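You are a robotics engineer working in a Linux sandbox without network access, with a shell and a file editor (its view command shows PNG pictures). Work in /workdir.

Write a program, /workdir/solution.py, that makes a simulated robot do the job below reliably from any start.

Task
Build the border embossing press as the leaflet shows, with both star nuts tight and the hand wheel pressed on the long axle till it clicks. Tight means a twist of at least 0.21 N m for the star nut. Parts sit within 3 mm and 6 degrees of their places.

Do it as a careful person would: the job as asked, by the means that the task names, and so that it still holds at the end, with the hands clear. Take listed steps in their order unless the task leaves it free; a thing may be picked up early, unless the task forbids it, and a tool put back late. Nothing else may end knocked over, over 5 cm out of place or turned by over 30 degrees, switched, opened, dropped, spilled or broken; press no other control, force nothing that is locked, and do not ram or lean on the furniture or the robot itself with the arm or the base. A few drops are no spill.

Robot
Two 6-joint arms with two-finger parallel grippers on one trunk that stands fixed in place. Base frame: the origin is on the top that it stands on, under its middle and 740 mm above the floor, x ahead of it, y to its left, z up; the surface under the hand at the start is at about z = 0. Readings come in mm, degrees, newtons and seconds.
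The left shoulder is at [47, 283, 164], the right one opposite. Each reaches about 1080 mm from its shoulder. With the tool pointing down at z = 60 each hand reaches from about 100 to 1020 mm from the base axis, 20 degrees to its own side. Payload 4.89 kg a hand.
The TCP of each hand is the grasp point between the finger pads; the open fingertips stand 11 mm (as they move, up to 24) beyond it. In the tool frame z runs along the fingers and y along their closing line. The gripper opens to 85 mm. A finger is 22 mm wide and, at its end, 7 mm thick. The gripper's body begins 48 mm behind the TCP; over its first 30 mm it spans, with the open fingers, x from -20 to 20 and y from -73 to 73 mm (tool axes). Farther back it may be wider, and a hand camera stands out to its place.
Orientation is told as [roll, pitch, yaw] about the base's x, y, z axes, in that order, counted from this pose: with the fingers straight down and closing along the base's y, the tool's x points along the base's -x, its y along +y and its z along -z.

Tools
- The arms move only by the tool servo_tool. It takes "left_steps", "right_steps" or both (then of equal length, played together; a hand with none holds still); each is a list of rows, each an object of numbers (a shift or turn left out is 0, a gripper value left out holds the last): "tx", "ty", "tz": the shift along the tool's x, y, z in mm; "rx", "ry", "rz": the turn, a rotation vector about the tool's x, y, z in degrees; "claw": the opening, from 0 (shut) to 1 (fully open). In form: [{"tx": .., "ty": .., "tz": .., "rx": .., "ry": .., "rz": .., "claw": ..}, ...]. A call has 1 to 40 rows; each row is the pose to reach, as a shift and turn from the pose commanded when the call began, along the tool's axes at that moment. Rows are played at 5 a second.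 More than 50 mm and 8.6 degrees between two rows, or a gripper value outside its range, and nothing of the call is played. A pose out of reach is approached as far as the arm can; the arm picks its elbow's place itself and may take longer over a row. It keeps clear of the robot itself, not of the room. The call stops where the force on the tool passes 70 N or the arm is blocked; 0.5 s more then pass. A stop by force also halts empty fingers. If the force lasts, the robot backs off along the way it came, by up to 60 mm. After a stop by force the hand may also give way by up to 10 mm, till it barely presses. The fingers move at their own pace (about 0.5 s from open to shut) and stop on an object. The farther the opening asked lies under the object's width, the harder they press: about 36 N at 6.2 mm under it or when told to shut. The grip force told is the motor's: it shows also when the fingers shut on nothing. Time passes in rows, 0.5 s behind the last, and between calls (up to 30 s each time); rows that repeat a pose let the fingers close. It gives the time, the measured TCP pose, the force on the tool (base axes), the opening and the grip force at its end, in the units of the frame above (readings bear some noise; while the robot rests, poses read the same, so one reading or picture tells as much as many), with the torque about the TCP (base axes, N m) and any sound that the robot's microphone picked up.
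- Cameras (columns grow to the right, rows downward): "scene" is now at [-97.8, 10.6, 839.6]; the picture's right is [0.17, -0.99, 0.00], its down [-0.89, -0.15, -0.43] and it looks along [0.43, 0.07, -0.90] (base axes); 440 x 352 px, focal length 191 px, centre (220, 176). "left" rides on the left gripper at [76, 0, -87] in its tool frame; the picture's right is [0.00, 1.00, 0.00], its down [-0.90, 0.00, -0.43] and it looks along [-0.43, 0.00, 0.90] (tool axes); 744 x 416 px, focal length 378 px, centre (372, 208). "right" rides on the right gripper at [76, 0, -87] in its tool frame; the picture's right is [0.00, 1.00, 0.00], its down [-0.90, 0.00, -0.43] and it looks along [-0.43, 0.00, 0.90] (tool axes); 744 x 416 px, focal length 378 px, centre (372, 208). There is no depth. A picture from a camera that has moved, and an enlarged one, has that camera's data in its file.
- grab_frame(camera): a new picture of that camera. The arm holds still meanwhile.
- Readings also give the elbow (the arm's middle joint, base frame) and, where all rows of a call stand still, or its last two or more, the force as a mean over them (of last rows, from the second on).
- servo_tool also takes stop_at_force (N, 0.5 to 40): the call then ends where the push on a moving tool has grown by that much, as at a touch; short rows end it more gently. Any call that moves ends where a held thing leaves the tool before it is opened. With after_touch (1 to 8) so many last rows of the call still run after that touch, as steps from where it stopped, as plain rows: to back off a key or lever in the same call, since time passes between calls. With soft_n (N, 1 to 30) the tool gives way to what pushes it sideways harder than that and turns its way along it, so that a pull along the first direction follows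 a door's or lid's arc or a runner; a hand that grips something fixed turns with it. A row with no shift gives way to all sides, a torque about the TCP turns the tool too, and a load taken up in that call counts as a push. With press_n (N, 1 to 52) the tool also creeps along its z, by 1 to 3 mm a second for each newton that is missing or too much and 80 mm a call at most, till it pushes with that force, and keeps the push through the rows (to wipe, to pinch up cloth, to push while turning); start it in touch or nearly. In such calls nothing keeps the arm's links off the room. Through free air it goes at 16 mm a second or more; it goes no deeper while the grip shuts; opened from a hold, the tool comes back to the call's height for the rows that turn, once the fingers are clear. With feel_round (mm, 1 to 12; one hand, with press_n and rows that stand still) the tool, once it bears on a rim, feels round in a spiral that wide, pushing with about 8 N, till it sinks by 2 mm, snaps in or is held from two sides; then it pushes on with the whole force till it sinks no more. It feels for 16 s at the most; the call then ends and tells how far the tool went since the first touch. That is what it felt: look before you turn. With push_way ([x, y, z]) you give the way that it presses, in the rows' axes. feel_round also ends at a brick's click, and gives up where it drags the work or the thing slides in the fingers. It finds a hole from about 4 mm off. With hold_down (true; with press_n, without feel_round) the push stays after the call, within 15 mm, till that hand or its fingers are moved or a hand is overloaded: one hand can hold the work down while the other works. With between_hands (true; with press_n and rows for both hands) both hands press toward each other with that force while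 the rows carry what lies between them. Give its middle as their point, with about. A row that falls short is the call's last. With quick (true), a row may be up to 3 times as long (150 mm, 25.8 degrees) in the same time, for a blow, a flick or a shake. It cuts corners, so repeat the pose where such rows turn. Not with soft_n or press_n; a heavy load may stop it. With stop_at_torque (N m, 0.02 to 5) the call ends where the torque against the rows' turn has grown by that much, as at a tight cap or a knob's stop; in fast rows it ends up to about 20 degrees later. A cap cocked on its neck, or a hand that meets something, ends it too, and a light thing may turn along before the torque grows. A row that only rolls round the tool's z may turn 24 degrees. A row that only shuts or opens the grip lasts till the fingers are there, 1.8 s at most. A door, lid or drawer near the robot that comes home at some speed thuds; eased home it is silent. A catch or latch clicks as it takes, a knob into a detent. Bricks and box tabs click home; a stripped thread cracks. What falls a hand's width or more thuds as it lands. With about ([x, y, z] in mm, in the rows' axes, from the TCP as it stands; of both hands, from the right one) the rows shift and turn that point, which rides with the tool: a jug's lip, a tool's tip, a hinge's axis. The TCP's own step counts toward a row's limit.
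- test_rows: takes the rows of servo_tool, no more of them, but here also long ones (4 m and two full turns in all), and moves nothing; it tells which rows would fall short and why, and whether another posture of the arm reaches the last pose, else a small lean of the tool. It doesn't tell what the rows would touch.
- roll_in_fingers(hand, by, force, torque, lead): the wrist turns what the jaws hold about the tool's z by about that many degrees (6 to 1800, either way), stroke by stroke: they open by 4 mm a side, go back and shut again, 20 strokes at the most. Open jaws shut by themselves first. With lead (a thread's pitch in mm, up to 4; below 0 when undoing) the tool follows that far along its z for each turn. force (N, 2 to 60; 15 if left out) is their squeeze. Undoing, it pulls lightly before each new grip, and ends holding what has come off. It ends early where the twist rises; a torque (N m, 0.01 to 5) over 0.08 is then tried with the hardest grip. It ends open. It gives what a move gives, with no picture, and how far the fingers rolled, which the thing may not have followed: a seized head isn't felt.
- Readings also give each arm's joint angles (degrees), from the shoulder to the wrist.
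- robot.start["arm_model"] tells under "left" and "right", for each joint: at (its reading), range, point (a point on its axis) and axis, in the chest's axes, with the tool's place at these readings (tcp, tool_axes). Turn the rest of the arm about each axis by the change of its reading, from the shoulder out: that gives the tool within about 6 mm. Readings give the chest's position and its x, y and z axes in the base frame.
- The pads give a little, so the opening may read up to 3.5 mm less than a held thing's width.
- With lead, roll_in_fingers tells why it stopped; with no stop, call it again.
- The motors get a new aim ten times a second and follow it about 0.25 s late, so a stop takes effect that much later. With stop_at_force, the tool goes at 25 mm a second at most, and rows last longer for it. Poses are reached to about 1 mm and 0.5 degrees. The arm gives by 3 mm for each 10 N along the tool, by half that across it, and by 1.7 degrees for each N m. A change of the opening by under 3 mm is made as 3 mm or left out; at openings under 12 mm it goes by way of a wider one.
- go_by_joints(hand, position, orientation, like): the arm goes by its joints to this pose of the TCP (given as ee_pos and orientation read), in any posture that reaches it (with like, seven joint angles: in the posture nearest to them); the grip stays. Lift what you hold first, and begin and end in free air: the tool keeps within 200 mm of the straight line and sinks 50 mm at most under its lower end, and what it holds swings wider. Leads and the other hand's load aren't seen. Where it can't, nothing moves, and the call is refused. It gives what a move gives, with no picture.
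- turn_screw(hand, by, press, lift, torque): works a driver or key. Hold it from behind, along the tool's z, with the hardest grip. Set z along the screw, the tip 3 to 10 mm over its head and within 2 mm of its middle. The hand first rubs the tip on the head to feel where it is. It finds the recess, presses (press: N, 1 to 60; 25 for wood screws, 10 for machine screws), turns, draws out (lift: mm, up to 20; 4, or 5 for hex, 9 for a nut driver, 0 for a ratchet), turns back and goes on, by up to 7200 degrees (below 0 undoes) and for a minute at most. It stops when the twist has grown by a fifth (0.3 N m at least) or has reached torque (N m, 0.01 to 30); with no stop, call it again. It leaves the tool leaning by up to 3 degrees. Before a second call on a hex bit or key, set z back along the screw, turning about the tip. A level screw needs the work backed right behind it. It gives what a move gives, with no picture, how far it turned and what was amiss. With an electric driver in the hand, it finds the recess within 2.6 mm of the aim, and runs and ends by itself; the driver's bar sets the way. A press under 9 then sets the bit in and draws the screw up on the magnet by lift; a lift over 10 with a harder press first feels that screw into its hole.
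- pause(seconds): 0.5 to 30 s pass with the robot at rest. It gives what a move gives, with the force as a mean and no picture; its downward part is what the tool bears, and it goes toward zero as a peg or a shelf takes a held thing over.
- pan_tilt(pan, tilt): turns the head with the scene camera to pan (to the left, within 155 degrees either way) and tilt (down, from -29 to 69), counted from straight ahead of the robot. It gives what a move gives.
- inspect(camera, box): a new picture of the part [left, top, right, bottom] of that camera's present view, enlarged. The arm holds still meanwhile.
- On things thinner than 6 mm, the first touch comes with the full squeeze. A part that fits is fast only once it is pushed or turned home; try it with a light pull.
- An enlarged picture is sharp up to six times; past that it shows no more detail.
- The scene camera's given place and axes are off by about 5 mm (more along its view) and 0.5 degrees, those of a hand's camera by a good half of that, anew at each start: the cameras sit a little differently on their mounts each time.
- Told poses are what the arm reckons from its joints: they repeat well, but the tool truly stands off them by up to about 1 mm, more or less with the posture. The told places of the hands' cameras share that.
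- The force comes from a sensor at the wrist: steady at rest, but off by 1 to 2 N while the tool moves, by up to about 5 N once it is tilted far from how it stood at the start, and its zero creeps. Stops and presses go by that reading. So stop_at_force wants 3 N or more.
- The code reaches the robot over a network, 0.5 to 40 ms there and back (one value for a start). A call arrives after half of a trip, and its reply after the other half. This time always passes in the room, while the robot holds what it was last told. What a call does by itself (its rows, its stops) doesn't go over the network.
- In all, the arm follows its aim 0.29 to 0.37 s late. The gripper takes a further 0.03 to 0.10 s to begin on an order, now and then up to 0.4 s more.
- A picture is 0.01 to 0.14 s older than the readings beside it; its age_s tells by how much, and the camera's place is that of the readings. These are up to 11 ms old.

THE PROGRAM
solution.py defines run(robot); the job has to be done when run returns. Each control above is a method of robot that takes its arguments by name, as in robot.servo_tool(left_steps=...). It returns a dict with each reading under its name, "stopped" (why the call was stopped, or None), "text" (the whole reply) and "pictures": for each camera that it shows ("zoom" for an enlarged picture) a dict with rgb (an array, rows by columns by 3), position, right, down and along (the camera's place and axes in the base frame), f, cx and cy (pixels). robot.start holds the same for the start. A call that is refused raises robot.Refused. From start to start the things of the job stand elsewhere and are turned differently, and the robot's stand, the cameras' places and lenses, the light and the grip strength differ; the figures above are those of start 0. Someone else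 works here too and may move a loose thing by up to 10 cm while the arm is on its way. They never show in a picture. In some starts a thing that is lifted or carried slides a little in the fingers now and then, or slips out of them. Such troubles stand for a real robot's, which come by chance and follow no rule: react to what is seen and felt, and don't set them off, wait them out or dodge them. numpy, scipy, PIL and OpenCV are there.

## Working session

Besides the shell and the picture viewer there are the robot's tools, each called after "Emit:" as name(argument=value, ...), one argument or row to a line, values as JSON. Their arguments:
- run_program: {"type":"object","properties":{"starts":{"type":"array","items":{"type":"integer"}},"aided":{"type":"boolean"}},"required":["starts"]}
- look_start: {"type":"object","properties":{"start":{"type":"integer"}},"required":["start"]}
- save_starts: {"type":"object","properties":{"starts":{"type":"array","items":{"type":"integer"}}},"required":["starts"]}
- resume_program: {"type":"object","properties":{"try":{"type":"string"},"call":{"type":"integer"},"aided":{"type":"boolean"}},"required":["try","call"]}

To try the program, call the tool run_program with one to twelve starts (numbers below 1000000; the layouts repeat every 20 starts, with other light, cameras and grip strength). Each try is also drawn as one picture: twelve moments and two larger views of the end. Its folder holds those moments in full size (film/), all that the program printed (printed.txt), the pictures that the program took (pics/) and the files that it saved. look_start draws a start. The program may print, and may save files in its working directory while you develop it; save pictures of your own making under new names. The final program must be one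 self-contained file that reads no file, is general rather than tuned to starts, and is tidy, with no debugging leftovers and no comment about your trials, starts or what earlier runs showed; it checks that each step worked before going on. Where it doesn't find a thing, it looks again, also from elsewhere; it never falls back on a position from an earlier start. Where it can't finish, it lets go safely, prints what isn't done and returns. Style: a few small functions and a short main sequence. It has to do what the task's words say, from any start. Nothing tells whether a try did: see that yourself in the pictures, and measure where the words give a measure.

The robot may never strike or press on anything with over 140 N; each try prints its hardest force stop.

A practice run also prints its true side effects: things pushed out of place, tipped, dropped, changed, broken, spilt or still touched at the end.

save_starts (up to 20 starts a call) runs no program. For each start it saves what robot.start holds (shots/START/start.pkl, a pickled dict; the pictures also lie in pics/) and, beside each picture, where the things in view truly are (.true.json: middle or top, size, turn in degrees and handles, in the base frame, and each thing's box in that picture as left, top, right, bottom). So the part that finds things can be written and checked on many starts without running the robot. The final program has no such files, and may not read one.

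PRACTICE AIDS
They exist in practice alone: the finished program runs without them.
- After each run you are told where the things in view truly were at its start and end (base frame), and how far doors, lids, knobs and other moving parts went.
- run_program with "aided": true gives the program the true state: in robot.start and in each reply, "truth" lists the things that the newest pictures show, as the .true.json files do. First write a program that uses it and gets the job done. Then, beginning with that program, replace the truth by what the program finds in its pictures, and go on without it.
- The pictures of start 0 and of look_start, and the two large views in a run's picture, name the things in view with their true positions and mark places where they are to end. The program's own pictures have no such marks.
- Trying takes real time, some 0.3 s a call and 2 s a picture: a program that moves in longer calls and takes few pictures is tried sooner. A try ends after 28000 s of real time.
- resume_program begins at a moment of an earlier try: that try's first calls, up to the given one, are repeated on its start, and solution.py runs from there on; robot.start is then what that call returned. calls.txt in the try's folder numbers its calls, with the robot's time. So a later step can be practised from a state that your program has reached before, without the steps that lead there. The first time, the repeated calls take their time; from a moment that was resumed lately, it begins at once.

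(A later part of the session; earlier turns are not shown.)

```bash
cd /workdir; cat src/50_bench.py src/70_shop.py
```

```text
# ---------------------------------------------------------------- finding things on the bench

CELL = 2
GRID = np.mgrid[40:820:CELL, -800:950:CELL].transpose(1, 2, 0).astype(float)  # the cells of a map of the table
NEEDED = {BRASS: 2, RUBBER: 1, WHITE: 2, PATTERN: 1, BLACK: 2, TRAY: 2, PLATE: 1, NUT: 2, WHEEL: 1}
ARM_FOOT = Solid([cylinder(80, -164 * Z, 0 * Z, 12)])


def board_colour(views):
    """The hue of the coldest pixels, which are the board's."""
    pixels = np.vstack([view.hues[::4, ::4].reshape(-1, 3) for view in views])
    return np.median(pixels[pixels[:, 0] < np.percentile(pixels[:, 0], 3) + 0.25], axis=0)


def colour_masks(hue, warmest=0.88):
    """Which hues, counted from the board's, are which colour; neutral ones are no warmer than warmest."""
    warm, green, bright = np.moveaxis(hue, -1, 0)
    pink, yellow = green < -0.25, (green > 0.13) & (warm > warmest + 0.27) | (green > 0.2)
    plain = (warm > 0.25) & ~pink & ~yellow
    neutral = plain & (warm < warmest)
    return {"blue": warm < 0.22, "pink": pink, "yellow": yellow, "neutral": neutral,
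            "pale": neutral & (bright > -0.45), "dark": neutral & (bright < 0.15) | plain & (bright < -0.25)}


def at_pixels(image, pixels):
    return image[tuple(pixels.round().astype(int).clip(0, np.subtract(image.shape[1::-1], 1)).T[::-1])]


def hues_at(view, points):
    return at_pixels(view.hues, view.project(points)) - view.lens.blue


def colour_share(views, kind, place, others=()):
    """How much of a part shows its colour, and how much of it is in sight in all the views together."""
    points, hits, seen = apply(place, kind.solid.inside), 0, 0
    for view in views:
        in_sight = view.sees(points, others)
        hits += np.mean(in_sight & colour_masks(hues_at(view, points))[kind.colour])
        seen += np.mean(in_sight)
    return hits / (seen + 1e-9), seen


def largest_region(mask, gaps):
    """The cells of the largest region in a map; its pieces may be so many cells apart along x and y."""
    mask = cv2.morphologyEx(mask.astype(np.uint8), cv2.MORPH_OPEN, np.ones((3, 3), np.uint8))
    count, labels, stats, _ = cv2.connectedComponentsWithStats(cv2.dilate(mask, np.ones(gaps, np.uint8)))
    if count < 2:
        raise Trouble("the bench doesn't look as expected")
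    return GRID[(labels == 1 + np.argmax(stats[1:, cv2.CC_STAT_AREA])) & (mask > 0)]


def colour_map(views, level, known=(), board=None):
    """For each colour, the cells of a level plane that show it in most views."""
    points = np.dstack([GRID, np.full(GRID.shape[:2], level)])
    votes, seen = collections.defaultdict(float), 0
    for view in views:
        pixels = view.project(points)
        covered = view.outline(view.hand + list(known), grow=3).astype(np.float32)
        shown = view.shows(points) & (sample(covered, pixels) < 0.5)
        hue = sample(view.hues, pixels) - view.lens.blue.astype(np.float32)
        wooden = (shown & (hue[..., 0] > 0.75) & (hue[..., 0] < 1.3) & (abs(hue[..., 1]) < 0.13)).astype(np.float32)
        wood = (cv2.blur(hue[..., 0] * wooden, (61, 61)) + 0.009) / (cv2.blur(wooden, (61, 61)) + 0.01)
        bare = board is not None and np.all(abs(apply(inv(board), points)[..., :2]) < (150, 375), axis=-1)
        for colour, mask in colour_masks(hue, np.where(bare, 0.93, wood - 0.17)).items():
            votes[colour] += mask & shown
        seen = seen + shown
    return {colour: vote > 0.6 * seen for colour, vote in votes.items()}


def spots(mask):
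    """The middles and radii of the blobs in a map; a long or lumpy blob gives several."""
    mask = cv2.morphologyEx(mask.astype(np.uint8), cv2.MORPH_OPEN, np.ones((2, 2), np.uint8))
    depth = cv2.distanceTransform(cv2.morphologyEx(mask, cv2.MORPH_CLOSE, np.ones((5, 5), np.uint8)), cv2.DIST_L2, 5)
    depth = cv2.GaussianBlur(depth, (0, 0), 1) * CELL
    left, found = depth.copy(), []
    while left.max() > 4.5:
        peak = np.unravel_index(np.argmax(left), left.shape)
        radius, away = depth[peak], np.linalg.norm(GRID - GRID[peak], axis=-1)
        labels = cv2.connectedComponents(((depth > 0.7 * radius) & (away < 3 * radius)).astype(np.uint8))[1]
        ridge = labels == labels[peak]
        if depth[ridge].max() < 1.15 * radius:
            found.append((GRID[ridge].mean(axis=0), radius))
        left[ridge | (away < radius + 6)] = 0
    return found


def hole_in_sight(views, place):
    """Evidence that the wheel has its hole on the side that this pose says: dark in the middle of that face only."""
    evidence = 0
    for view, side in itertools.product(views, both(1)):
        middle, ring = (apply(place, circle(radius, side * 10.7 * Y, Y)) for radius in (2, 11))
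        facing = side * place[:3, 1] @ unit(view.eye - middle[0])
        if facing > 0.15 and view.shows(ring).all():
            inner, outer = (np.median(sample(view.tones(0), view.project(points)[None])[..., 0])
                            for points in (middle, ring))
            evidence += side * facing * (outer - inner - 0.2)
    return evidence


class Thing:
    """A part whose place is known."""

    def __init__(self, kind, place):
        self.kind, self.pose = kind, place
        self.seat = None   # the seat in the press that it has been seen in
        self.tried = []    # the tool poses at which it was gone for
        self.fast = False  # whether it has been screwed tight or has clicked on


class Sighting(NamedTuple):
    """A blob of colour that could be one of some kinds of part."""
    middle: np.ndarray
    kinds: list
    match: Match


class Bench:
    """What is known of the board, the frame, the leaflet and the parts."""

    def __init__(self, views, arms):
        self.feet = [(ARM_FOOT, pose(arm.foot)) for arm in arms]
        self.bare = self.board = self.fixed = self.borders = None
        self.lay_out(views)
        self.frame, self.things, self.clutter = self.find_frame(views), [], []
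        self.doubts = []  # places where a close look didn't show the part that was expected

    def lay_out(self, views):
        """Finds the board and the leaflet, and from them the space that the arms keep to."""
        self.bare = colour_map(views, BOARD_TOP)["blue"]
        middle, size, yaw = cv2.minAreaRect(largest_region(self.bare, (7, 7)).astype(np.float32))
        if abs(min(size) - 330) > 25 or abs(max(size) - 780) > 25:
            raise Trouble("the board is not wholly in sight")
        self.board = pose((*middle, BOARD_TOP), turn(((yaw + 45) % 90 - 45) * Z))
        leaflet = self.find_leaflet(views)
        self.fixed = self.feet + [leaflet]
        self.borders = [(BORDER, pose(side * max(side * middle[1] + 760, 660) * Y, turn((90 - 90 * side) * Z)))
                        for side in both(1)] + [(BORDER, pose((leaflet[1][0, 3] + 90) * X, turn(-90 * Z)))]

    def on_board(self, margin, points=GRID):
        local = (points[..., :2] - self.board[:2, 3]) @ self.board[:2, :2]
        return np.all(abs(local) < np.add((165, 390), margin), axis=-1)

    def find_leaflet(self, views):
        """The standing leaflet as (solid, pose); taken to be longer where its ends aren't plain to see."""
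        behind = (GRID[..., 0] > self.board[0, 3]) & ~self.on_board(4) & self.on_board((110, 0))
        paper = largest_region(colour_map(views, 0)["pale"] & behind, (5, 31))
        ys = np.unique(paper[:, 1])
        foot = np.array([paper[paper[:, 1] == y, 0].min() for y in ys])
        slope, offset = least_squares(lambda c: c[0] * ys + c[1] - foot, (0, np.median(foot)), loss="cauchy").x
        ends = np.percentile(ys[abs(slope * ys + offset - foot) < 16], (1, 99))
        axes = turn(-np.degrees(np.arctan(slope)) * Z)
        return (leaflet_shape(420 + abs(np.ptp(ends) - 410)),
                pose((slope * ends.mean() + offset, ends.mean(), 0) + 94 * axes[:, 0], axes))

    def find_frame(self, views):
        """The frame's pose; its pink triangle tells which way round it stands."""
        maps = colour_map(views, BOARD_TOP + TRIANGLE[0, 2], board=self.board)
        middle, radius = max(spots(maps["neutral"] & self.on_board(0)), key=lambda spot: spot[1], default=(None, 0))
        if radius < 40:
            raise Trouble("the frame is not in sight")
        middle = np.array([*middle, BOARD_TOP])
        near = sorted(views, key=lambda view: np.linalg.norm(view.eye - middle))[:3]
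        place = search(near, FRAME_KIND, middle, [turn(yaw * Z) for yaw in range(-90, 90, 5)])
        place = pose((*place[:2, 3], BOARD_TOP), swing(place[:3, 2], Z) @ place[:3, :3])
        return max((place, place @ pose(rotation=turn(180 * Z))), key=lambda p: np.sum(
            np.linalg.norm(GRID[maps["pink"]] - apply(p, TRIANGLE.mean(axis=0))[:2], axis=1) < 15))

    def follow_frame(self, views):
        """Takes note if the frame, with what is in it, has been moved."""
        def fit(place):
            place = nudged(self.frame, difference(self.frame, place) * (1, 1, 0, 0, 0, 1))
            contents = [(solid, place @ inv(self.frame) @ where) for solid, where in self.press()[1:]]
            return Match(agreement(views, FRAME, place, contents)[0], FRAME_KIND, place)

        old, middle = fit(self.frame), self.frame[:3, 3]
        rotations = [turn(yaw * Z) @ self.frame[:3, :3] for yaw in range(-45, 46, 3)]
        starts = [middle] if old.quality > 0.5 else [middle, *circle(65, middle, sides=6)]
        new = best_of(fit(search(views, FRAME_KIND, start, rotations, self.press()[1:])) for start in starts)
        note("frame", difference(self.frame, new.pose), new.quality, old.quality)
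        if new.quality > max(0.4, old.quality + 0.05) and abs(difference(self.frame, new.pose)).max() > 1.2:
            for thing in self.built_in():
                thing.pose = new.pose @ inv(self.frame) @ thing.pose
            self.frame = new.pose

    def align(self, views, others):
        """Takes the small errors out of the views' poses, with the frame as the reference."""
        firmness = np.diag([1, 1, 1, 3, 3, 3])
        for view in views:
            seen = refine([view], FRAME, self.frame, others, (3, 2, 2, 1.3, 0.8, 0.8), self.frame, firmness)
            note("  frame", difference(self.frame, seen), agreement([view], FRAME, seen, others))
            view.shift = self.frame @ inv(seen)
        if agreement(views, FRAME, self.frame, others)[0] < 0.45:
            raise Trouble("the frame is not where it has been")

    def find_clutter(self, views):
        """Notes the larger things that lie beside the board, such as a cloth, as mounds."""
        mask = colour_map(views, 10, self.solids() + self.fixed, self.board)["neutral"]
        mask &= self.on_board((60, 320)) & ~self.on_board(5)
        mask = cv2.morphologyEx(mask.astype(np.uint8), cv2.MORPH_CLOSE, np.ones((5, 5), np.uint8))
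        count, labels = cv2.connectedComponents(cv2.morphologyEx(mask, cv2.MORPH_OPEN, np.ones((7, 7), np.uint8)))
        for region in (GRID[labels == label] for label in range(1, count)):
            if len(region) * CELL ** 2 > 6000:
                middle, rim = region.mean(axis=0), region[ConvexHull(region).vertices]
                mound = [(*share * (point - middle), z) for point in rim for share, z in ((1, 0), (1, 20), (0.7, 50))]
                self.clutter.append((Solid([mound], step=8), pose((*middle, 0))))

    def press(self, but=None):
        """The frame and what is built into it, as (solid, pose)."""
        return [(FRAME, self.frame)] + [(t.kind.solid, t.pose) for t in self.built_in() if t is not but]

    def solids(self, but=None):
        """The press and the loose parts, as (solid, pose); the frame comes first."""
        return self.press(but) + [(t.kind.solid, t.pose) for t in self.loose() if t is not but]

    def obstacles(self, but=None):
        return [(BOARD, self.board)] + self.borders + self.fixed + self.solids(but)

    def near_press(self, point, within):
        return np.linalg.norm((point - self.frame[:3, 3])[:2]) < within

    def built_in(self):
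        return [thing for thing in self.things if thing.seat]

    def loose(self, kind=None):
        return [thing for thing in self.things if kind in (None, thing.kind) and not thing.seat]

    def neighbours(self, thing, within):
        """The other loose parts close to one, the nearest first."""
        gaps = {other: apart(thing.kind.solid, thing.pose, [(other.kind.solid, other.pose)], within)
                for other in self.loose() if other is not thing}
        return sorted((other for other in gaps if gaps[other] < within), key=gaps.get)

    def missing(self):
        return [kind for kind in NEEDED if sum(thing.kind is kind for thing in self.things) < NEEDED[kind]]

    def free_spots(self, arm, kind):
        """A few places with bare board all round, within easy reach of the arm."""
        free = cv2.morphologyEx(self.bare.astype(np.uint8), cv2.MORPH_CLOSE, np.ones((3, 3), np.uint8))
        for solid, place in self.solids(arm.held):
            corners = (apply(place, solid.corners)[:, 1::-1] - GRID[0, 0, ::-1]) / CELL
            cv2.fillConvexPoly(free, cv2.convexHull(corners.round().astype(np.int32)), 0)
        space = cv2.distanceTransform(free, cv2.DIST_L2, 5) * CELL - kind.solid.radius
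        worth = np.minimum(space, 45) - 0.08 * np.linalg.norm(GRID - (390, arm.sign * 200), axis=-1)
        worth[(space < -0.2 * kind.solid.radius) | (np.linalg.norm(GRID - arm.foot[:2], axis=-1) < 250)] = -np.inf
        found = []
        while len(found) < 4 and worth.max() > -np.inf:
            found.append(GRID[np.unravel_index(np.argmax(worth), worth.shape)])
            worth[np.linalg.norm(GRID - found[-1], axis=-1) < 50] = -np.inf
        return found

    def clear_views(self, views, point, radius, but=None):
        """The views that show the surroundings of a point best."""
        points = point + np.vstack([circle(radius, sides=12), circle(radius / 2, sides=6)])
        blinds = self.solids(but) + self.fixed
        rated = [(view.sees(points, blinds).mean(),
                  view.scale(point) * unit(point - view.eye)[2] ** 2, view) for view in views]
        return [view for share, _, view in sorted(rated, key=lambda r: -r[0] * r[1]) if share > 0.45][:3]

    def identify(self, views, kinds, middle, known=None, leanings=(False, True)):
        """The best match among the kinds near a point, where a known part may have been seen before."""
        near = [(s, p) for s, p in self.solids(known) if np.linalg.norm(p[:3, 3] - middle) < s.radius + 130]
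        if not views:
            return NO_MATCH
        matches = [self.rate(views, known.kind, refine(views, known.kind.solid, known.pose, near), near) if known
                   else NO_MATCH]
        for leaning in leanings:
            if not leaning or best_of(matches).quality < 0.75:
                matches += [self.rate(views, kind, search(views, kind, middle, attitudes(kind, leaning), near), near)
                            for kind in kinds]
        best = best_of(matches)
< truncated lines 271-281 >
...)
        quality = share * min(1, length / (3 * kind.solid.radius * len(views))) ** 0.5
        possible = (quality > 0.4 and place[2, 3] < 190
                    and colour_share(views, kind, place, others)[0] > (0.3 if kind.colour == "dark" else 0.45)
                    and distance(kind.solid, place, [(BOARD, self.board)] + self.press()) > -4.5)
        return Match(quality, kind, place) if possible else NO_MATCH

    def forget_gone(self, views):
        """Forgets the loose parts that the views show to be no longer in their places."""
        for thing in self.loose():
            shown = self.clear_views(views, thing.pose[:3, 3], 15, thing)
            share, seen = colour_share(shown, thing.kind, thing.pose, self.solids(thing))
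            if seen > 0.5 and share < 0.3:
                note("gone", thing.kind.name, thing.pose[:3, 3], share, seen)
                self.things.remove(thing)

    def sightings(self, views, margin):
        """The unexplained blobs of colour that could be missing parts, the best matches first."""
        maps, found = colour_map(views, 20, self.solids() + self.fixed, self.board), []
        for colour in ("pink", "yellow", "neutral"):
            for xy, radius in spots(maps[colour] & self.on_board(margin) & (GRID[..., 0] > 80)):
                around, middle = np.linalg.norm(GRID - xy, axis=-1) < 7, np.array([*xy, 20])
                kinds = [kind for kind in self.missing()
                         if radius < 1.2 * kind.solid.radius and maps[kind.colour][around].mean() > 0.25]
                if kinds:
                    match = self.identify(self.clear_views(views, middle, radius + 8), kinds, middle, leanings=[False])
                    found.append(Sighting(middle if match is NO_MATCH else match.pose[:3, 3], kinds, match))
        return sorted(found, key=lambda sighting: -sighting.match.quality)

    def is_doubted(self, point):
        return any(np.linalg.norm(point - doubt) < 15 for doubt in self.doubts)

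    def adopt(self, match, least):
        """Adds a missing part if its match is that good, or better still far off the board; tells whether it did."""
        if match.kind not in self.missing() or match.quality < least + 0.1 * ~self.on_board(100, match.pose[:3, 3]):
            return False
        core = apply(match.pose, 0.5 * match.kind.solid.corners)
        if any(solid.clearance(apply(inv(place), core)).min() < 0 for solid, place in self.solids()[1:]):
            return False
        self.things.append(Thing(match.kind, match.pose))
        note("found", match.kind.name, match.quality, match.pose[:3, 3], turn_vector(match.pose[:3, :3]).round())
        return True

    def nooks(self):
        """Points of the space on and beside the known things, and along the leaflet's foot."""
        points = []
        for solid, place in self.solids() + self.fixed[-1:]:
            corners = apply(place, solid.corners)
            low, high = corners.min(axis=0) - 42, corners.max(axis=0) + 42
            low[2], high[2] = 7, high[2] - 14 if high[2] < 250 else 50
            points.append(box(*(7 * np.arange(a // 7, b // 7 + 1) for a, b in zip(low, high))))
        points = np.unique(np.vstack(points), axis=0)
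        return points[BOARD.clearance(apply(inv(self.board), points)) > 2]

    def heaps(self, views, kind):
        """Where the nooks show a part's colour from every side and nothing known explains it; the plainest first."""
        frame, points, solids = apply(self.frame, FRAME.inside), self.nooks(), self.solids() + self.fixed
        lookalikes = [(t.kind.solid, t.pose) for t in self.things if t.kind.colour == kind.colour]
        lookalikes += self.fixed[-1:] * (kind.colour == "pale")
        coloured = []
        for view in views:
            beige = np.median(np.r_[0.93, hues_at(view, frame)[view.shows(frame), 0]])
            coloured.append(view.shows(points) & colour_masks(hues_at(view, points), beige - 0.05)[kind.colour])
        likely = np.sum(coloured, axis=0) > 1
        points, coloured = points[likely], np.array(coloured)[:, likely]
        seen = np.array([view.sees(points, solids) for view in views])
        new = [~at_pixels(view.outline(lookalikes, 3), view.project(points)) for view in views]
        points = points[(seen.sum(axis=0) > 1) & np.all(coloured | ~seen, axis=0) & np.any(seen & new, axis=0)]
        while len(points):
            close = max(KDTree(points).query_ball_point(points, 0.75 * kind.solid.radius), key=len)
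            note("  heap", points[close].mean(axis=0), len(close), len(points))
            if len(close) < 3:
                return
            yield points[close].mean(axis=0)
            points = np.delete(points, close, axis=0)


# ---------------------------------------------------------------- getting about and looking

class Workshop:
    """Both arms at the bench."""

    def __init__(self, robot):
        self.arms = [Arm(robot, "left"), Arm(robot, "right")]
        self.bench = None

    def other(self, arm):
        return self.arms[arm is self.arms[0]]

    def nearer(self, point):
        return min(self.arms, key=lambda arm: np.linalg.norm(arm.foot - point))

    def obstacles(self, arm):
        """What one arm has to keep clear of."""
        return self.other(arm).bulk() + (self.bench.obstacles(arm.held) if self.bench else [])

    def try_going(self, arm, tool, gap=None, onward=()):
        """Takes the hand and what it holds to a pose by a clear route; tells whether it got there."""
        poses = route(arm, tool, max(arm.gap, gap or 0), self.obstacles(arm), onward)
        if poses:
            arm.travel(poses, gap)
        return bool(poses) and arm.settle(tool, slack=2)

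    def go(self, arm, tool):
        if not self.try_going(arm, tool):
            raise Trouble(f"the {arm.side} hand has no clear way to {tool[:3, 3].round()}")

    def go_to_any(self, arm, tools):
        """Takes an empty hand to the first of the poses that has plenty of room; tells whether there is one."""
        obstacles = self.obstacles(arm)
        return any(room(arm, tool, FULL_GAP, obstacles, 25) >= 25 and self.try_going(arm, tool, FULL_GAP)
                   for tool in tools)

    def park(self, arm):
        """Takes an empty hand up and out of the way."""
        rests = [pose((x, arm.sign * y, z), TOOL_DOWN) for x, y, z in ((400, 500, 340), (380, 440, 400))]
        if all(abs(difference(arm.pose, rest)).max() > 10 for rest in rests) and not self.go_to_any(arm, rests):
            raise Trouble(f"the {arm.side} hand can't get out of the way")

    def overview(self, points, height=440, yaw=0):
        """Wide views from above of the points, each by the nearer arm."""
        views = []
        for arm in self.arms:
            for point in (np.array(point, float) for point in points if self.nearer(point) is arm):
                self.park(self.other(arm))
                if self.go_to_any(arm, [looking(point, height, slant, yaw + more)
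                                        for slant in (0, 15) for more in (0, 90 * arm.sign, -90 * arm.sign)]):
                    views.append(arm.view())
        return views

    def close_views(self, middle, half, but=None, count=2, away=290):
        """Enlarged views of a point, from different sides."""
        def cost(arm, drawback, tool):
            return drawback + awkwardness(arm, tool) + 20 * hidden(points, eye_of(tool), blinds).mean()

        def is_new(tool):
            return all(angle(eye_of(tool) - middle, view.eye - middle) > 38 for view in views)

        points, blinds, views = middle + circle(half / 4, sides=6), self.bench.solids(but) + self.bench.fixed, []
        looks = [(abs(slant - 30) / 5 + more / 4, looking(middle, away + more, slant, yaw))
                 for more in (0, 120) for slant in (25, 40, 10) for yaw in range(-150, 181, 30)]
        for arm in (self.nearer(middle), self.other(self.nearer(middle))):
            tools = [tool for _, tool in sorted(looks, key=lambda look: cost(arm, *look))]
            while len(views) < count:
                self.park(self.other(arm))
                if not self.go_to_any(arm, filter(is_new, tools)):
                    break
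                views.append(arm.view(middle, half))
        return views

    def find_bench(self):
        """Finds the board, the leaflet and the frame in wide views, and returns those."""
        views = []
        for x, ys, yaw in ((370, (420, 170), 0), (300, (300, 60), 0), (430, (360, 110), 20)):
            views += self.overview([(x, side * y, 0) for side in both(1) for y in ys], 470, yaw)
            for lens in {view.lens for view in views}:
                lens.blue = board_colour([view for view in views if view.lens is lens])
            try:
                self.bench = Bench(views, self.arms)
                return views
            except Trouble as trouble:
                print(f"Looking again: {trouble}.")
        raise Trouble("the board with the frame and the leaflet wasn't found")

    def frame_views(self, arm):
        """Views of the frame with the hand held as differently as it comfortably can be."""
        def cost(tool):
            novelty = min([np.linalg.norm(difference(tool @ CAMERA, view.told)[3:]) for view in views] + [70])
            return 2 * awkwardness(arm, tool) - novelty

        middle, views = self.bench.frame[:3, 3] + 50 * Z, []
        self.park(self.other(arm))
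        for slant in (38, 3, 38, 3, 38, 20):
            tools = [looking(middle, 330, slant, yaw) for yaw in range(-165, 181, 15)]
            if self.go_to_any(arm, sorted(tools, key=cost)):
                views.append(arm.view(middle, 110))
        if len(views) < 2:
            raise Trouble(f"the {arm.side} hand can't look at the frame")
        return views

    def calibrate(self):
        """Finds how each hand's camera sits on its mount, and the frame's exact pose."""
        frames = []
        for arm in self.arms:
            views, frame = self.frame_views(arm), self.bench.frame
            for _ in range(2):
                arm.lens.mount, frame = calibrate(views, frame)
            frames.append(frame)
            note("mount", arm.side, 6, difference(np.eye(4), arm.lens.mount), "frame", difference(np.eye(4), frame))
        self.bench.frame = nudged(frames[0], difference(*frames) / 2)

    def survey(self):
        """Finds the board, the frame, the leaflet and all the parts."""
        views = self.find_bench()
        self.calibrate()
        self.bench.lay_out(views)
        views += self.overview(self.board_points(), 400)
        self.collect(views, self.bench.frame[:3, 3], 120)
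        self.bench.find_clutter(views)
        self.find_missing()

    def board_points(self, spread=1.0):
        """Points that zigzag along the board."""
        return apply(self.bench.board, [(spread * 75 * (-1) ** i - 20, spread * y, 0)
                                        for i, y in enumerate(np.linspace(-330, 330, 6))])

    def collect(self, views, near, margin):
        """Adds the missing parts that wide views show; doubtful ones, from a point outward, after a closer look."""
        bench = self.bench
        dump(views)
        bench.forget_gone(views)
        sightings = bench.sightings(views, margin)
        while sum(bench.adopt(one.match, 0.66) for one in sightings if not bench.is_doubted(one.middle)):
            if not bench.missing():
                return
            sightings = bench.sightings(views, margin)
        sightings.sort(key=lambda sighting: np.linalg.norm(sighting.middle - near) - 300 * sighting.match.quality)
        for middle, kinds, _ in sightings[:8]:
            self.look_into(middle, kinds)
        for kind in bench.missing():
            for middle in itertools.islice(bench.heaps(views, kind), 3):
                self.look_into(middle, [kind])

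    def look_into(self, middle, kinds):
        """Looks closely at a place where one of these kinds may lie, if it is still missing."""
        if kinds := [kind for kind in kinds if kind in self.bench.missing()]:
            views = self.close_views(middle, max(kind.solid.radius for kind in kinds) + 35)
            match = self.bench.identify(views, kinds, middle)
            note("doubt", middle, [k.name for k in kinds], match.quality)
            self.bench.adopt(match, 0.58)

    def search_table(self, near, points, height, yaw, margin):
        self.collect(self.overview(points, height, yaw), near, margin)

    def press_views(self):
        return self.close_views(self.bench.frame[:3, 3] + 50 * Z, 130, count=4, away=330)

    def search_press(self):
        """Looks for missing parts on, in and beside the press."""
        bench, views = self.bench, self.press_views()
        dump(views)
        for kind in bench.missing():
            for middle in itertools.islice(bench.heaps(views, kind), 6):
                if kind in bench.missing():
                    bench.adopt(bench.identify(bench.clear_views(views, middle, 12), [kind], middle), 0.58)

    def find_missing(self, near=None):
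        """Looks for parts that aren't accounted for: around a point, then ever more widely."""
        focus = self.bench.frame[:3, 3] if near is None else near
        searches = [functools.partial(self.search_table, focus, self.board_points(), 440, 25, 200), self.search_press,
                    functools.partial(self.search_table, focus, self.board_points(1.6), 470, -25, 500)]
        if near is not None:
            around = functools.partial(self.search_table, near, near * (1, 1, 0) + circle(70, sides=3), 400, 0, 300)
            on_press = self.bench.near_press(near, 130)
            searches = [searches.pop(1), around, *searches] if on_press else [around, *searches]
        for one in searches:
            if self.bench.missing():
                note("missing", [k.name for k in self.bench.missing()])
                one()

    def examine(self, thing):
        """Looks closely at a loose part, updates its pose and its neighbours', and returns the views."""
        bench = self.bench
        views = self.close_views(thing.pose[:3, 3], thing.kind.solid.radius + 35, thing)
        for one in bench.neighbours(thing, 30) + [thing]:
            shown = [view for view in views if view.shows(one.pose[:3, 3], 30)]
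            match = bench.identify(shown, [one.kind], one.pose[:3, 3], one) if len(shown) == len(views) else NO_MATCH
            note("examined", one.kind.name, len(shown), match.quality, match.quality and difference(one.pose, match.pose)[:3])
            if match.quality > 0.55:
                one.pose = match.pose
        keep(views, [(thing.kind.solid, thing.pose)], bench.solids(thing))
        if match.quality <= 0.55:
            bench.things.remove(thing)
            bench.doubts.append(thing.pose[:3, 3])
            self.find_missing(thing.pose[:3, 3])
            raise Trouble(f"the {thing.kind.name} was not where it had been")
        return views
```

```bash
cd /workdir; cat src/80_build.py
```

```text
# ---------------------------------------------------------------- building

class Seat(NamedTuple):
    """A part's place in the press and how it gets there, in the frame's axes."""
    kind: Kind
    middle: np.ndarray
    depth: float                             # over how many mm it is guided
    run_up: float                            # from how far before that it is brought in
    leans: tuple = (0, -15, 15, -30, 30)     # how the tool may lean
    way: np.ndarray = -Z                     # the way it goes in
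    short: float = 0                         # how far before its place it has to be screwed or pressed
    drift: np.ndarray = 0 * Z                # the side of its guides that it should keep to


PITCH, THREAD = 1.25, 7.8      # of the studs, and how far a nut is screwed down
SNUG, TIGHT = 0.35, 0.45       # N m on the nuts
SIDES = [(side * (STUD[1] + 0.3) * Y, side * Y) for side in (1, -1)]
# The leaflet's steps, in its order.
SEATS = [*(Seat(BRASS, side + 38 * Z, 72, 20) for side, _ in SIDES),
         Seat(RUBBER, 45.4 * Z + 0.3 * Y, 8, 82, (0,)),
         *(Seat(WHITE, side + 61 * Z, 56, 20, drift=outward) for side, outward in SIDES),
         Seat(PATTERN, 75.6 * Z + 0.3 * Y, 8, 52, (0,)),
         *(Seat(BLACK, side + 89 * Z, 26, 20, drift=outward) for side, outward in SIDES),
         *(Seat(TRAY, x * X + 42.9 * Z, 9.5, 12) for x in (50.2, -50.2)),
         Seat(PLATE, 106.5 * Z, 20, 12, (0,)),
         *(Seat(NUT, stud + 118.5 * Z, 12, 12, (0,), short=THREAD) for stud in (STUD, -STUD)),
         Seat(WHEEL, 45.4 * Z - 77 * Y, 16, 12, (30, 45, 60), way=Y, short=1.3)]


class Builder(Workshop):
    """Takes the parts and builds them in."""

    def __init__(self, robot):
        super().__init__(robot)
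        self.faults = Trouble, robot.Refused, ValueError  # the last comes from a fit that had nothing to go on
        self.upset = False                                # whether the last step was broken off

    def seat_pose(self, seat):
        return self.bench.frame @ pose(seat.middle)

    def take(self, plans, thing, views):
        """Grips a part by the first plan that is in reach, and returns that plan."""
        for plan in itertools.islice(plans, 30):
            self.park(self.other(plan.arm))
            thing.tried.append(plan.tool)
            if self.try_going(plan.arm, backed(plan.tool, APPROACH), plan.opening + 10, [plan.tool]):
                self.close_on(plan, thing, self.aim_at(plan, thing, views))
                return plan
            thing.tried.pop()
        return None

    def aim_at(self, plan, thing, views):
        """The tool pose for the grasp, by a last look from just over the part if it is in sight from there."""
        kind, others, planned = thing.kind, self.bench.solids(thing), plan.tool @ inv(plan.grasp.hold)
        view = plan.arm.view(planned[:3, 3], kind.solid.radius + 12)
        if view.sees(apply(planned, kind.solid.inside), others).mean() < 0.15:
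            return plan.tool
        place = refine([view] + views, kind.solid, planned, others, (3, 2, 1.3, 0.8, 0.8))
        match = best_of(settled([view], kind, start, others, 2 * np.eye(6))
                        for start in (place, recentred(view, kind.solid, place, 6)))
        note("hover", plan.arm.side, plan.grasp.width, plan.grasp.hold[:3, 3], turn_vector(plan.tool[:3, :3] @ TOOL_DOWN).round(), plan.opening, difference(planned, match.pose), match.quality)
        keep([view], [(kind.solid, match.pose)], others)
        if match.quality < 0.5:
            raise Trouble(f"the {kind.name} has moved")
        thing.pose = kind.spun_like(match.pose, planned) if kind in ROLLERS else match.pose
        return thing.pose @ plan.grasp.hold

    def close_on(self, plan, thing, tool):
        """Goes in and shuts the fingers; they have to stop at the part's width."""
        arm = plan.arm
        arm.play([backed(tool, APPROACH)] * 2, plan.opening)
        arm.move(tool, step=5, stop_at_force=10)
        note("down", difference(tool, arm.pose), arm.force, arm.stopped)
        arrived = np.linalg.norm(difference(tool, arm.pose)[:3]) < 3.5
        if arrived:
            arm.grip(plan.grasp.width - 2)
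            arm.grip(0)
        note("shut", arm.gap, arm.force)
        if not arrived or abs(arm.gap + 1.5 - plan.grasp.width) > 4:
            arm.grip(plan.opening)
            arm.move(backed(tool, APPROACH), step=10)
            raise Trouble(f"the fingers missed the {thing.kind.name}")
        arm.held, arm.hold, arm.width = thing, inv(thing.pose) @ arm.pose, arm.gap

    def lift(self, arm):
        """Lifts the held part; lets go of it again if it is caught."""
        name, start = arm.held.kind.name, arm.aim
        if not arm.shift(lift_way(arm, start), 5, stop_at_force=25):
            arm.move(start, step=5, stop_at_force=40)
            self.release(arm)
            raise Trouble(f"the {name} doesn't come free")

    def release(self, arm):
        """Lets go and draws the hand back: off the part, and then on as far as there is room."""
        thing = arm.held
        thing.pose, arm.held = arm.part_pose(), None
        arm.grip(arm.gap + 9)
        way, obstacles = [backed(arm.aim, by) for by in (5, 20, 30, APPROACH, RETREAT)], self.obstacles(arm)
        arm.play(way[:3] + list(itertools.takewhile(lambda tool: room(arm, tool, arm.gap, obstacles) > 0, way[3:])))
        note("released", difference(way[-1], arm.aim)[:3]) if abs(difference(way[-1], arm.aim)).max() > 5 else None

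    def resting_places(self, arm):
        """Poses in which the held part could be laid on a free part of the board; last, where it came from."""
        kind, obstacles = arm.held.kind, self.obstacles(arm)
        ups = [alike[:3, :3] @ up for up in resting_ups(kind) for alike in kind.alike]
        for up in sorted(ups, key=lambda up: angle(up, Z) + 2 * angle(up, -arm.hold[:3, 2]))[:4]:
            if (goal := resting_place(arm, self.bench, kind, Grasp(arm.hold, arm.gap, 0), up, obstacles)) is not None:
                yield goal
        yield arm.held.pose

    def put_down(self, arm, wanted=()):
        """Takes the held part over the first resting place in reach, lowers it till it touches, and lets go."""
        for goal in itertools.chain(wanted, self.resting_places(arm)):
            if self.try_going(arm, shifted(goal, 30 * Z) @ arm.hold):
                break
        arm.shift(-(apply(arm.part_pose(), arm.held.kind.solid.corners)[:, 2].min() + 10) * Z, 4, stop_at_force=4)
        note("set down", difference(goal, arm.part_pose()), arm.force)
        self.release(arm)

    def relay(self, thing, views):
        """Lays a part down afresh, in the open and more upright; tells whether it could be taken."""
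        plan = self.take(staging_plans(self.arms, self.bench, thing), thing, views)
        if plan:
            self.lift(plan.arm)
            self.put_down(plan.arm, [plan.goal])
        return bool(plan)

    def push_out(self, thing):
        """Pushes a part that can't be gripped out into the open; tells whether there was a way to."""
        for arm, tool, by in itertools.islice(pushing_plans(self.arms, self.bench, thing), 10):
            self.park(self.other(arm))
            if self.try_going(arm, shifted(tool, APPROACH * Z), 0, [tool, shifted(tool, by)]):
                if arm.move(tool, step=5, stop_at_force=6):
                    arm.shift(by, 5, stop_at_force=8)
                    thing.pose = shifted(thing.pose, difference(tool, arm.pose)[:3] - 4 * unit(by))
                note("pushed", arm.side, by, difference(tool, arm.pose), arm.force, arm.stopped)
                arm.play([shifted(arm.aim, height * Z - 4 * unit(by)) for height in (0, 15, APPROACH)])
                return True
        return False

    def choose(self, seat):
        """The loose part for a seat: the nearest of those that have given the least trouble."""
        if seat.kind in self.bench.missing():
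            self.find_missing()
        if not self.bench.loose(seat.kind):
            raise Trouble(f"no {seat.kind.name} is to be seen")
        return min(self.bench.loose(seat.kind), key=lambda thing: 150 * len(thing.tried)
                   + np.linalg.norm(difference(thing.pose, self.seat_pose(seat))[:3]))

    def fetch(self, seat):
        """Grips a part so that it can go into the seat, and returns the plan; None if it sits there already."""
        for _ in range(6):
            thing = self.choose(seat)
            views = self.examine(thing)
            if (thing.fast or not seat.short) and self.check(thing, seat):
                return None
            neighbours = self.bench.neighbours(thing, 30)
            on_top = [other for other in neighbours if lies_on(other, thing)]
            if any(self.relay(other, self.examine(other)) for other in on_top):
                continue
            if plan := self.take(fitting_plans(self.arms, self.bench, thing, seat), thing, views):
                return plan
            if not (self.relay(thing, views) or any(self.relay(other, self.examine(other)) for other in neighbours)
                    or self.push_out(thing)):
                thing.tried.append(thing.pose)
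                break
        raise Trouble(f"the {seat.kind.name} can't be taken as it lies")

    def watch(self, arm, place):
        """Brings the free hand's camera to where it sees the held part across the other camera's line of sight."""
        helper, tool, middle, options = self.other(arm), place @ arm.hold, place[:3, 3], []
        points = apply(place, 1.02 * arm.held.kind.solid.edges[0][::9])
        blinds = self.bench.solids(arm.held) + [(hand_shape(round(arm.gap)), tool)]
        for slant, yaw in itertools.product((60, 45), range(-150, 151, 15)):
            look = looking(middle, 320, slant, yaw)
            options.append((awkwardness(helper, look) + (60 - slant) / 2 + 8 * helper.sign * np.sin(np.radians(yaw))
                            + 20 * max(0, unit(eye_of(look) - middle) @ unit(eye_of(tool) - middle) - 0.3)
                            + 30 * hidden(points, eye_of(look), blinds).mean(), look))
        self.go_to_any(helper, [look for _, look in sorted(options, key=lambda option: option[0])[:20]])

    def sight(self, arm, thing, guess):
        """Where a part near the press is, seen by both hands' cameras with the frame as their common reference."""
        kind, others = thing.kind, self.bench.solids(thing)
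        views = [one.view(guess[:3, 3], max(60, kind.solid.radius)) for one in (arm, self.other(arm))]
        views[1].hand.append((hand_shape(round(arm.gap)), arm.pose))
        self.bench.align(views, others[1:] + [(kind.solid, guess)])
        match = track(views, kind, guess, arm.pose[:3, :3], others)
        note("  part", difference(guess, match.pose), [agreement([v], kind.solid, match.pose, others) for v in views])
        keep(views, [(FRAME, self.bench.frame), (kind.solid, match.pose)], others)
        return match

    def measure(self, arm):
        """Finds out how the part sits in the fingers."""
        arm.feel()
        match = self.sight(arm, arm.held, arm.part_pose())
        if match.quality < 0.4:
            raise Trouble(f"the {match.kind.name} isn't seen between the fingers as it should be")
        arm.hold = inv(match.pose) @ arm.pose

    def line_up(self, arm, goal, way):
        """Moves the held part to a pose, checking by sight."""
        kind = arm.held.kind
        for _ in range(4):
            goal = kind.spun_like(goal, arm.part_pose())
            nose = (kind.solid.corners @ goal[:3, :3].T @ way).max() * (way @ goal[:3, :3])
            error = difference(arm.part_pose(), goal)
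            moved = abs(error).max() < 4 or arm.move(goal @ arm.hold, step=10, stop_at_force=8)
            if not (moved and arm.settle(goal @ arm.hold, apply(inv(arm.hold), nose))):
                return False
            note("  error", error, difference(arm.part_pose(), goal))
            if abs(error).max() < 1.5:
                break
            self.measure(arm)
        return True

    def slide_in(self, arm, goal, way, drift):
        """Slides the held part to its goal, feeling for the way where it hangs; tells whether it is there."""
        def left():
            return difference(arm.part_pose(), goal)[:3] @ way

        def sinks(aside=0):
            arm.shift((left() + 3) * way + aside, 5, stop_at_force=6)
            note("in", aside, difference(goal, arm.part_pose()), arm.force)
            return left() < 1.3

        if sinks(drift):
            return True
        self.measure(arm)
        push = {"press_n": 8, "push_way": (way @ arm.aim[:3, :3]).tolist()}
        if left() >= 1.3:
            arm.play([arm.aim] * 2, feel_round=2.5, **push)
        if sinks():
            return True
        for aside in sorted(circle(1.8, axis=way, sides=4), key=lambda aside: -aside @ drift):
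            middle = shifted(arm.aim, difference(arm.part_pose(), goal)[:3] - left() * way)
            arm.play([shifted(middle, -aside)] * 2, **push)
            arm.play([shifted(middle, by - 3 * way) for by in (-aside, aside)])
            if sinks():
                return True
        return False

    def insert(self, arm, goal, seat):
        """Carries the held part to its seat and slides it in: a nut up to its thread, the wheel up to its catch."""
        way, drift = (self.bench.frame[:3, :3] @ vector for vector in (seat.way, seat.drift))
        entry = shifted(goal, -(seat.depth + 5) * way)
        outside = shifted(entry, -seat.run_up * way)
        self.go(arm, outside @ arm.hold)
        self.watch(arm, entry)
        for _ in range(2):
            self.measure(arm)
            final = seat.kind.spun_like(goal, arm.part_pose()) @ arm.hold
            if room_to_release(arm, final, arm.gap + 0.5, self.bench.obstacles(arm.held)) < -1.2:
                raise Trouble(f"the {seat.kind.name} has shifted in the fingers")
            if self.line_up(arm, entry, way) and self.slide_in(arm, shifted(goal, -seat.short * way), way, drift):
                return
            arm.shift(difference(arm.part_pose(), outside)[:3] @ way * way, 5, stop_at_force=30)
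        raise Trouble(f"the {seat.kind.name} doesn't go into its place")

    def screw_down(self, arm, goal):
        """Runs the nut down its stud till the twist is reached, setting the hand upright now and then."""
        upright = pose(goal[:3, 3], swing(arm.pose[:3, 2], -Z) @ arm.pose[:3, :3])
        upright = shifted(upright, arm.hold[2, 3] * Z + (1, 1, 0) * (arm.part_pose() - goal)[:3, 3])
        turns_left, snug = min(THREAD, (arm.part_pose() - goal)[2, 3] + 0.8) / PITCH, False
        while not snug and turns_left > -4:
            turns_left -= max(0.5, arm.roll(720, force=15, torque=SNUG, lead=PITCH) / 360)
            snug = "torque" in (arm.stopped or "")
            note("rolled", turns_left, difference(upright, arm.pose), arm.stopped)
            arm.move(shifted(upright, max(0, PITCH * turns_left) * Z), stop_at_force=15)
        if snug and turns_left > 2:
            arm.roll(-360 * (THREAD / PITCH - turns_left + 1), force=30, lead=-PITCH)
            self.lift(arm)
            raise Trouble("the star nut has jammed on its stud")
        for _ in range(3 if snug else 0):
            arm.roll(40, force=15, torque=TIGHT, lead=PITCH)
            arm.move(upright, stop_at_force=15)
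        self.release(arm)
        if not snug:
            raise Trouble("the star nut doesn't take hold on its stud")

    def press_on(self, arm, way):
        """Pushes the wheel on, harder and harder, till it clicks, or else tries it with a light pull; then lets go."""
        def clicked():
            return "snap" in arm.sounds or "click" in arm.sounds

        rest = arm.force
        for _ in range(12):
            if not clicked() and (rest - arm.force) @ way < 45:
                arm.shift(2 * way)
                note("press", arm.force, arm.sounds)
        for _ in range(12):
            if (rest - arm.force) @ way > 4:
                arm.shift(-1.2 * way)
        if not clicked() and arm.shift(-35 * way, 3, stop_at_force=10):
            raise Trouble("the hand wheel doesn't click")
        self.release(arm)

    def check(self, thing, seat):
        """Counts a part as built in if it is seen in its seat; tells whether it is."""
        places = [thing.kind.spun_like(self.seat_pose(seat) @ alike, thing.pose) for alike in thing.kind.alike]
        error = min((difference(place, thing.pose) for place in places), key=np.linalg.norm)
        seated = np.linalg.norm(error[:3]) < 2.2 and np.linalg.norm(error[3:]) < 4.5
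        if seated:
            thing.seat, thing.tried = seat, []
        note("check", thing.kind.name, error, seated) if abs(error).max() < 30 else None
        return seated

    def review(self):
        """Looks the press over from the top down; a part that is plainly out of its seat counts as loose again."""
        bench, views = self.bench, self.press_views()
        dump(views)
        bench.follow_frame(views)
        bench.align(views, bench.solids()[1:])
        for thing in sorted(bench.built_in(), key=lambda thing: -thing.pose[2, 3]):
            if any(lies_on(other, thing) for other in bench.built_in() if (other.pose - thing.pose)[2, 3] > 3):
                continue
            solid, others = thing.kind.solid, bench.solids(thing)
            share, length = agreement(views, solid, refine(views, solid, thing.pose, others, (1.3, 0.8, 0.8)), others)
            note("review", thing.kind.name, share, length / solid.radius / len(views)) if length > 2 * solid.radius * len(views) else None
            if length > 3 * solid.radius * len(views) and share < 0.45:
                thing.seat = None

    def open_seats(self):
        """The seats still to be filled, in their order."""
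        filled = [thing.seat for thing in self.bench.things] if self.bench else []
        return [seat for seat in SEATS if not any(seat is one for one in filled)]

    def is_started(self, thing, seat):
        """Whether a nut is on its stud already, or the wheel on its axle."""
        place, way = inv(self.seat_pose(seat)) @ thing.pose, seat.way
        return (seat.short and np.linalg.norm(np.cross(place[:3, 3], way)) < 3
                and -2 < -place[:3, 3] @ way < seat.short + 2 and angle(place[:3, :3] @ way, way) < 10)

    def install(self, seat):
        """Fills one seat, and makes sure by sight that the part sits in it."""
        plan = self.fetch(seat)
        if plan is None:
            return
        arm, thing = plan.arm, plan.arm.held
        arm.sounds = ""
        if self.is_started(thing, seat):
            self.watch(arm, thing.pose)
        else:
            self.lift(arm)
            self.insert(arm, plan.goal, seat)
        if seat.kind is NUT:
            self.screw_down(arm, plan.goal)
        elif seat.kind is WHEEL:
            self.press_on(arm, self.bench.frame[:3, :3] @ seat.way)
        else:
            self.release(arm)
        thing.fast = bool(seat.short)
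        thing.pose = self.sight(arm, thing, seat.kind.spun_like(plan.goal, thing.pose)).pose
        if not self.check(thing, seat):
            self.examine(thing)
            if not self.check(thing, seat):
                thing.fast = False
                raise Trouble(f"the {seat.kind.name} doesn't sit right")

    def free_hands(self):
        """Puts away what the hands hold; returns where a part has fallen out of them, if one has."""
        for arm in self.arms:
            if arm.held and arm.gap >= EMPTY:
                self.park(self.other(arm))
                self.put_down(arm)
            elif arm.held:
                self.bench.things.remove(arm.held)
                near, arm.held = arm.part_pose()[:3, 3], None
                way = arm.line(arm.aim, shifted(arm.aim, max(0, 200 - arm.pose[2, 3]) * Z), 5)
                arm.play(list(itertools.takewhile(lambda tool: arm.posture(tool).slack > 0, way)), stop_at_force=15)
                return near
        return None

    def recover(self):
        """Sets things in order after a step that went wrong."""
        at_press = any(self.bench.near_press(arm.pose[:3, 3], 200) for arm in self.arms)
        fallen = self.free_hands()
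        if fallen is not None:
            self.find_missing(fallen)
        if at_press:
            self.review()

    def next_step(self):
        """Builds the next part in, and looks the press over after the last one."""
        if self.upset:
            self.recover()
        self.upset = True
        for seat in self.open_seats()[:1]:
            self.install(seat)
        save(self, len(SEATS) - len(self.open_seats()))  # dev
        if not self.open_seats():
            self.review()
        self.upset = False

    def attempt(self, action, tries):
        """Carries out an action, if need be several times; tells whether it succeeded."""
        for _ in range(tries):
            try:
                action()
                return True
            except self.faults as fault:
                print(f"Hitch: {fault}.")
                note("TRACE", trace(fault))
        return False

    def build(self):
        """Fills seat after seat, till all are filled or one can't be."""
        for _ in range(2 * len(SEATS)):
            if not self.open_seats() or not self.attempt(self.next_step, 12):
                break

    def withdraw(self):
        """Lays down whatever is still held, and takes the hands out of the way."""
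        self.attempt(self.free_hands, 3)
        for arm in self.arms:
            if not arm.held:
                self.attempt(functools.partial(self.park, arm), 2)


def run(robot):
    robot = Counted(robot)  # dev
    builder = Builder(robot)
    resume(builder)  # dev
    if builder.bench or builder.attempt(builder.survey, 2):
        builder.build()
    builder.withdraw()
    to_do = ", ".join(seat.kind.name for seat in builder.open_seats())
    print(f"Not done: {to_do}." if to_do else "The press is built.")
```

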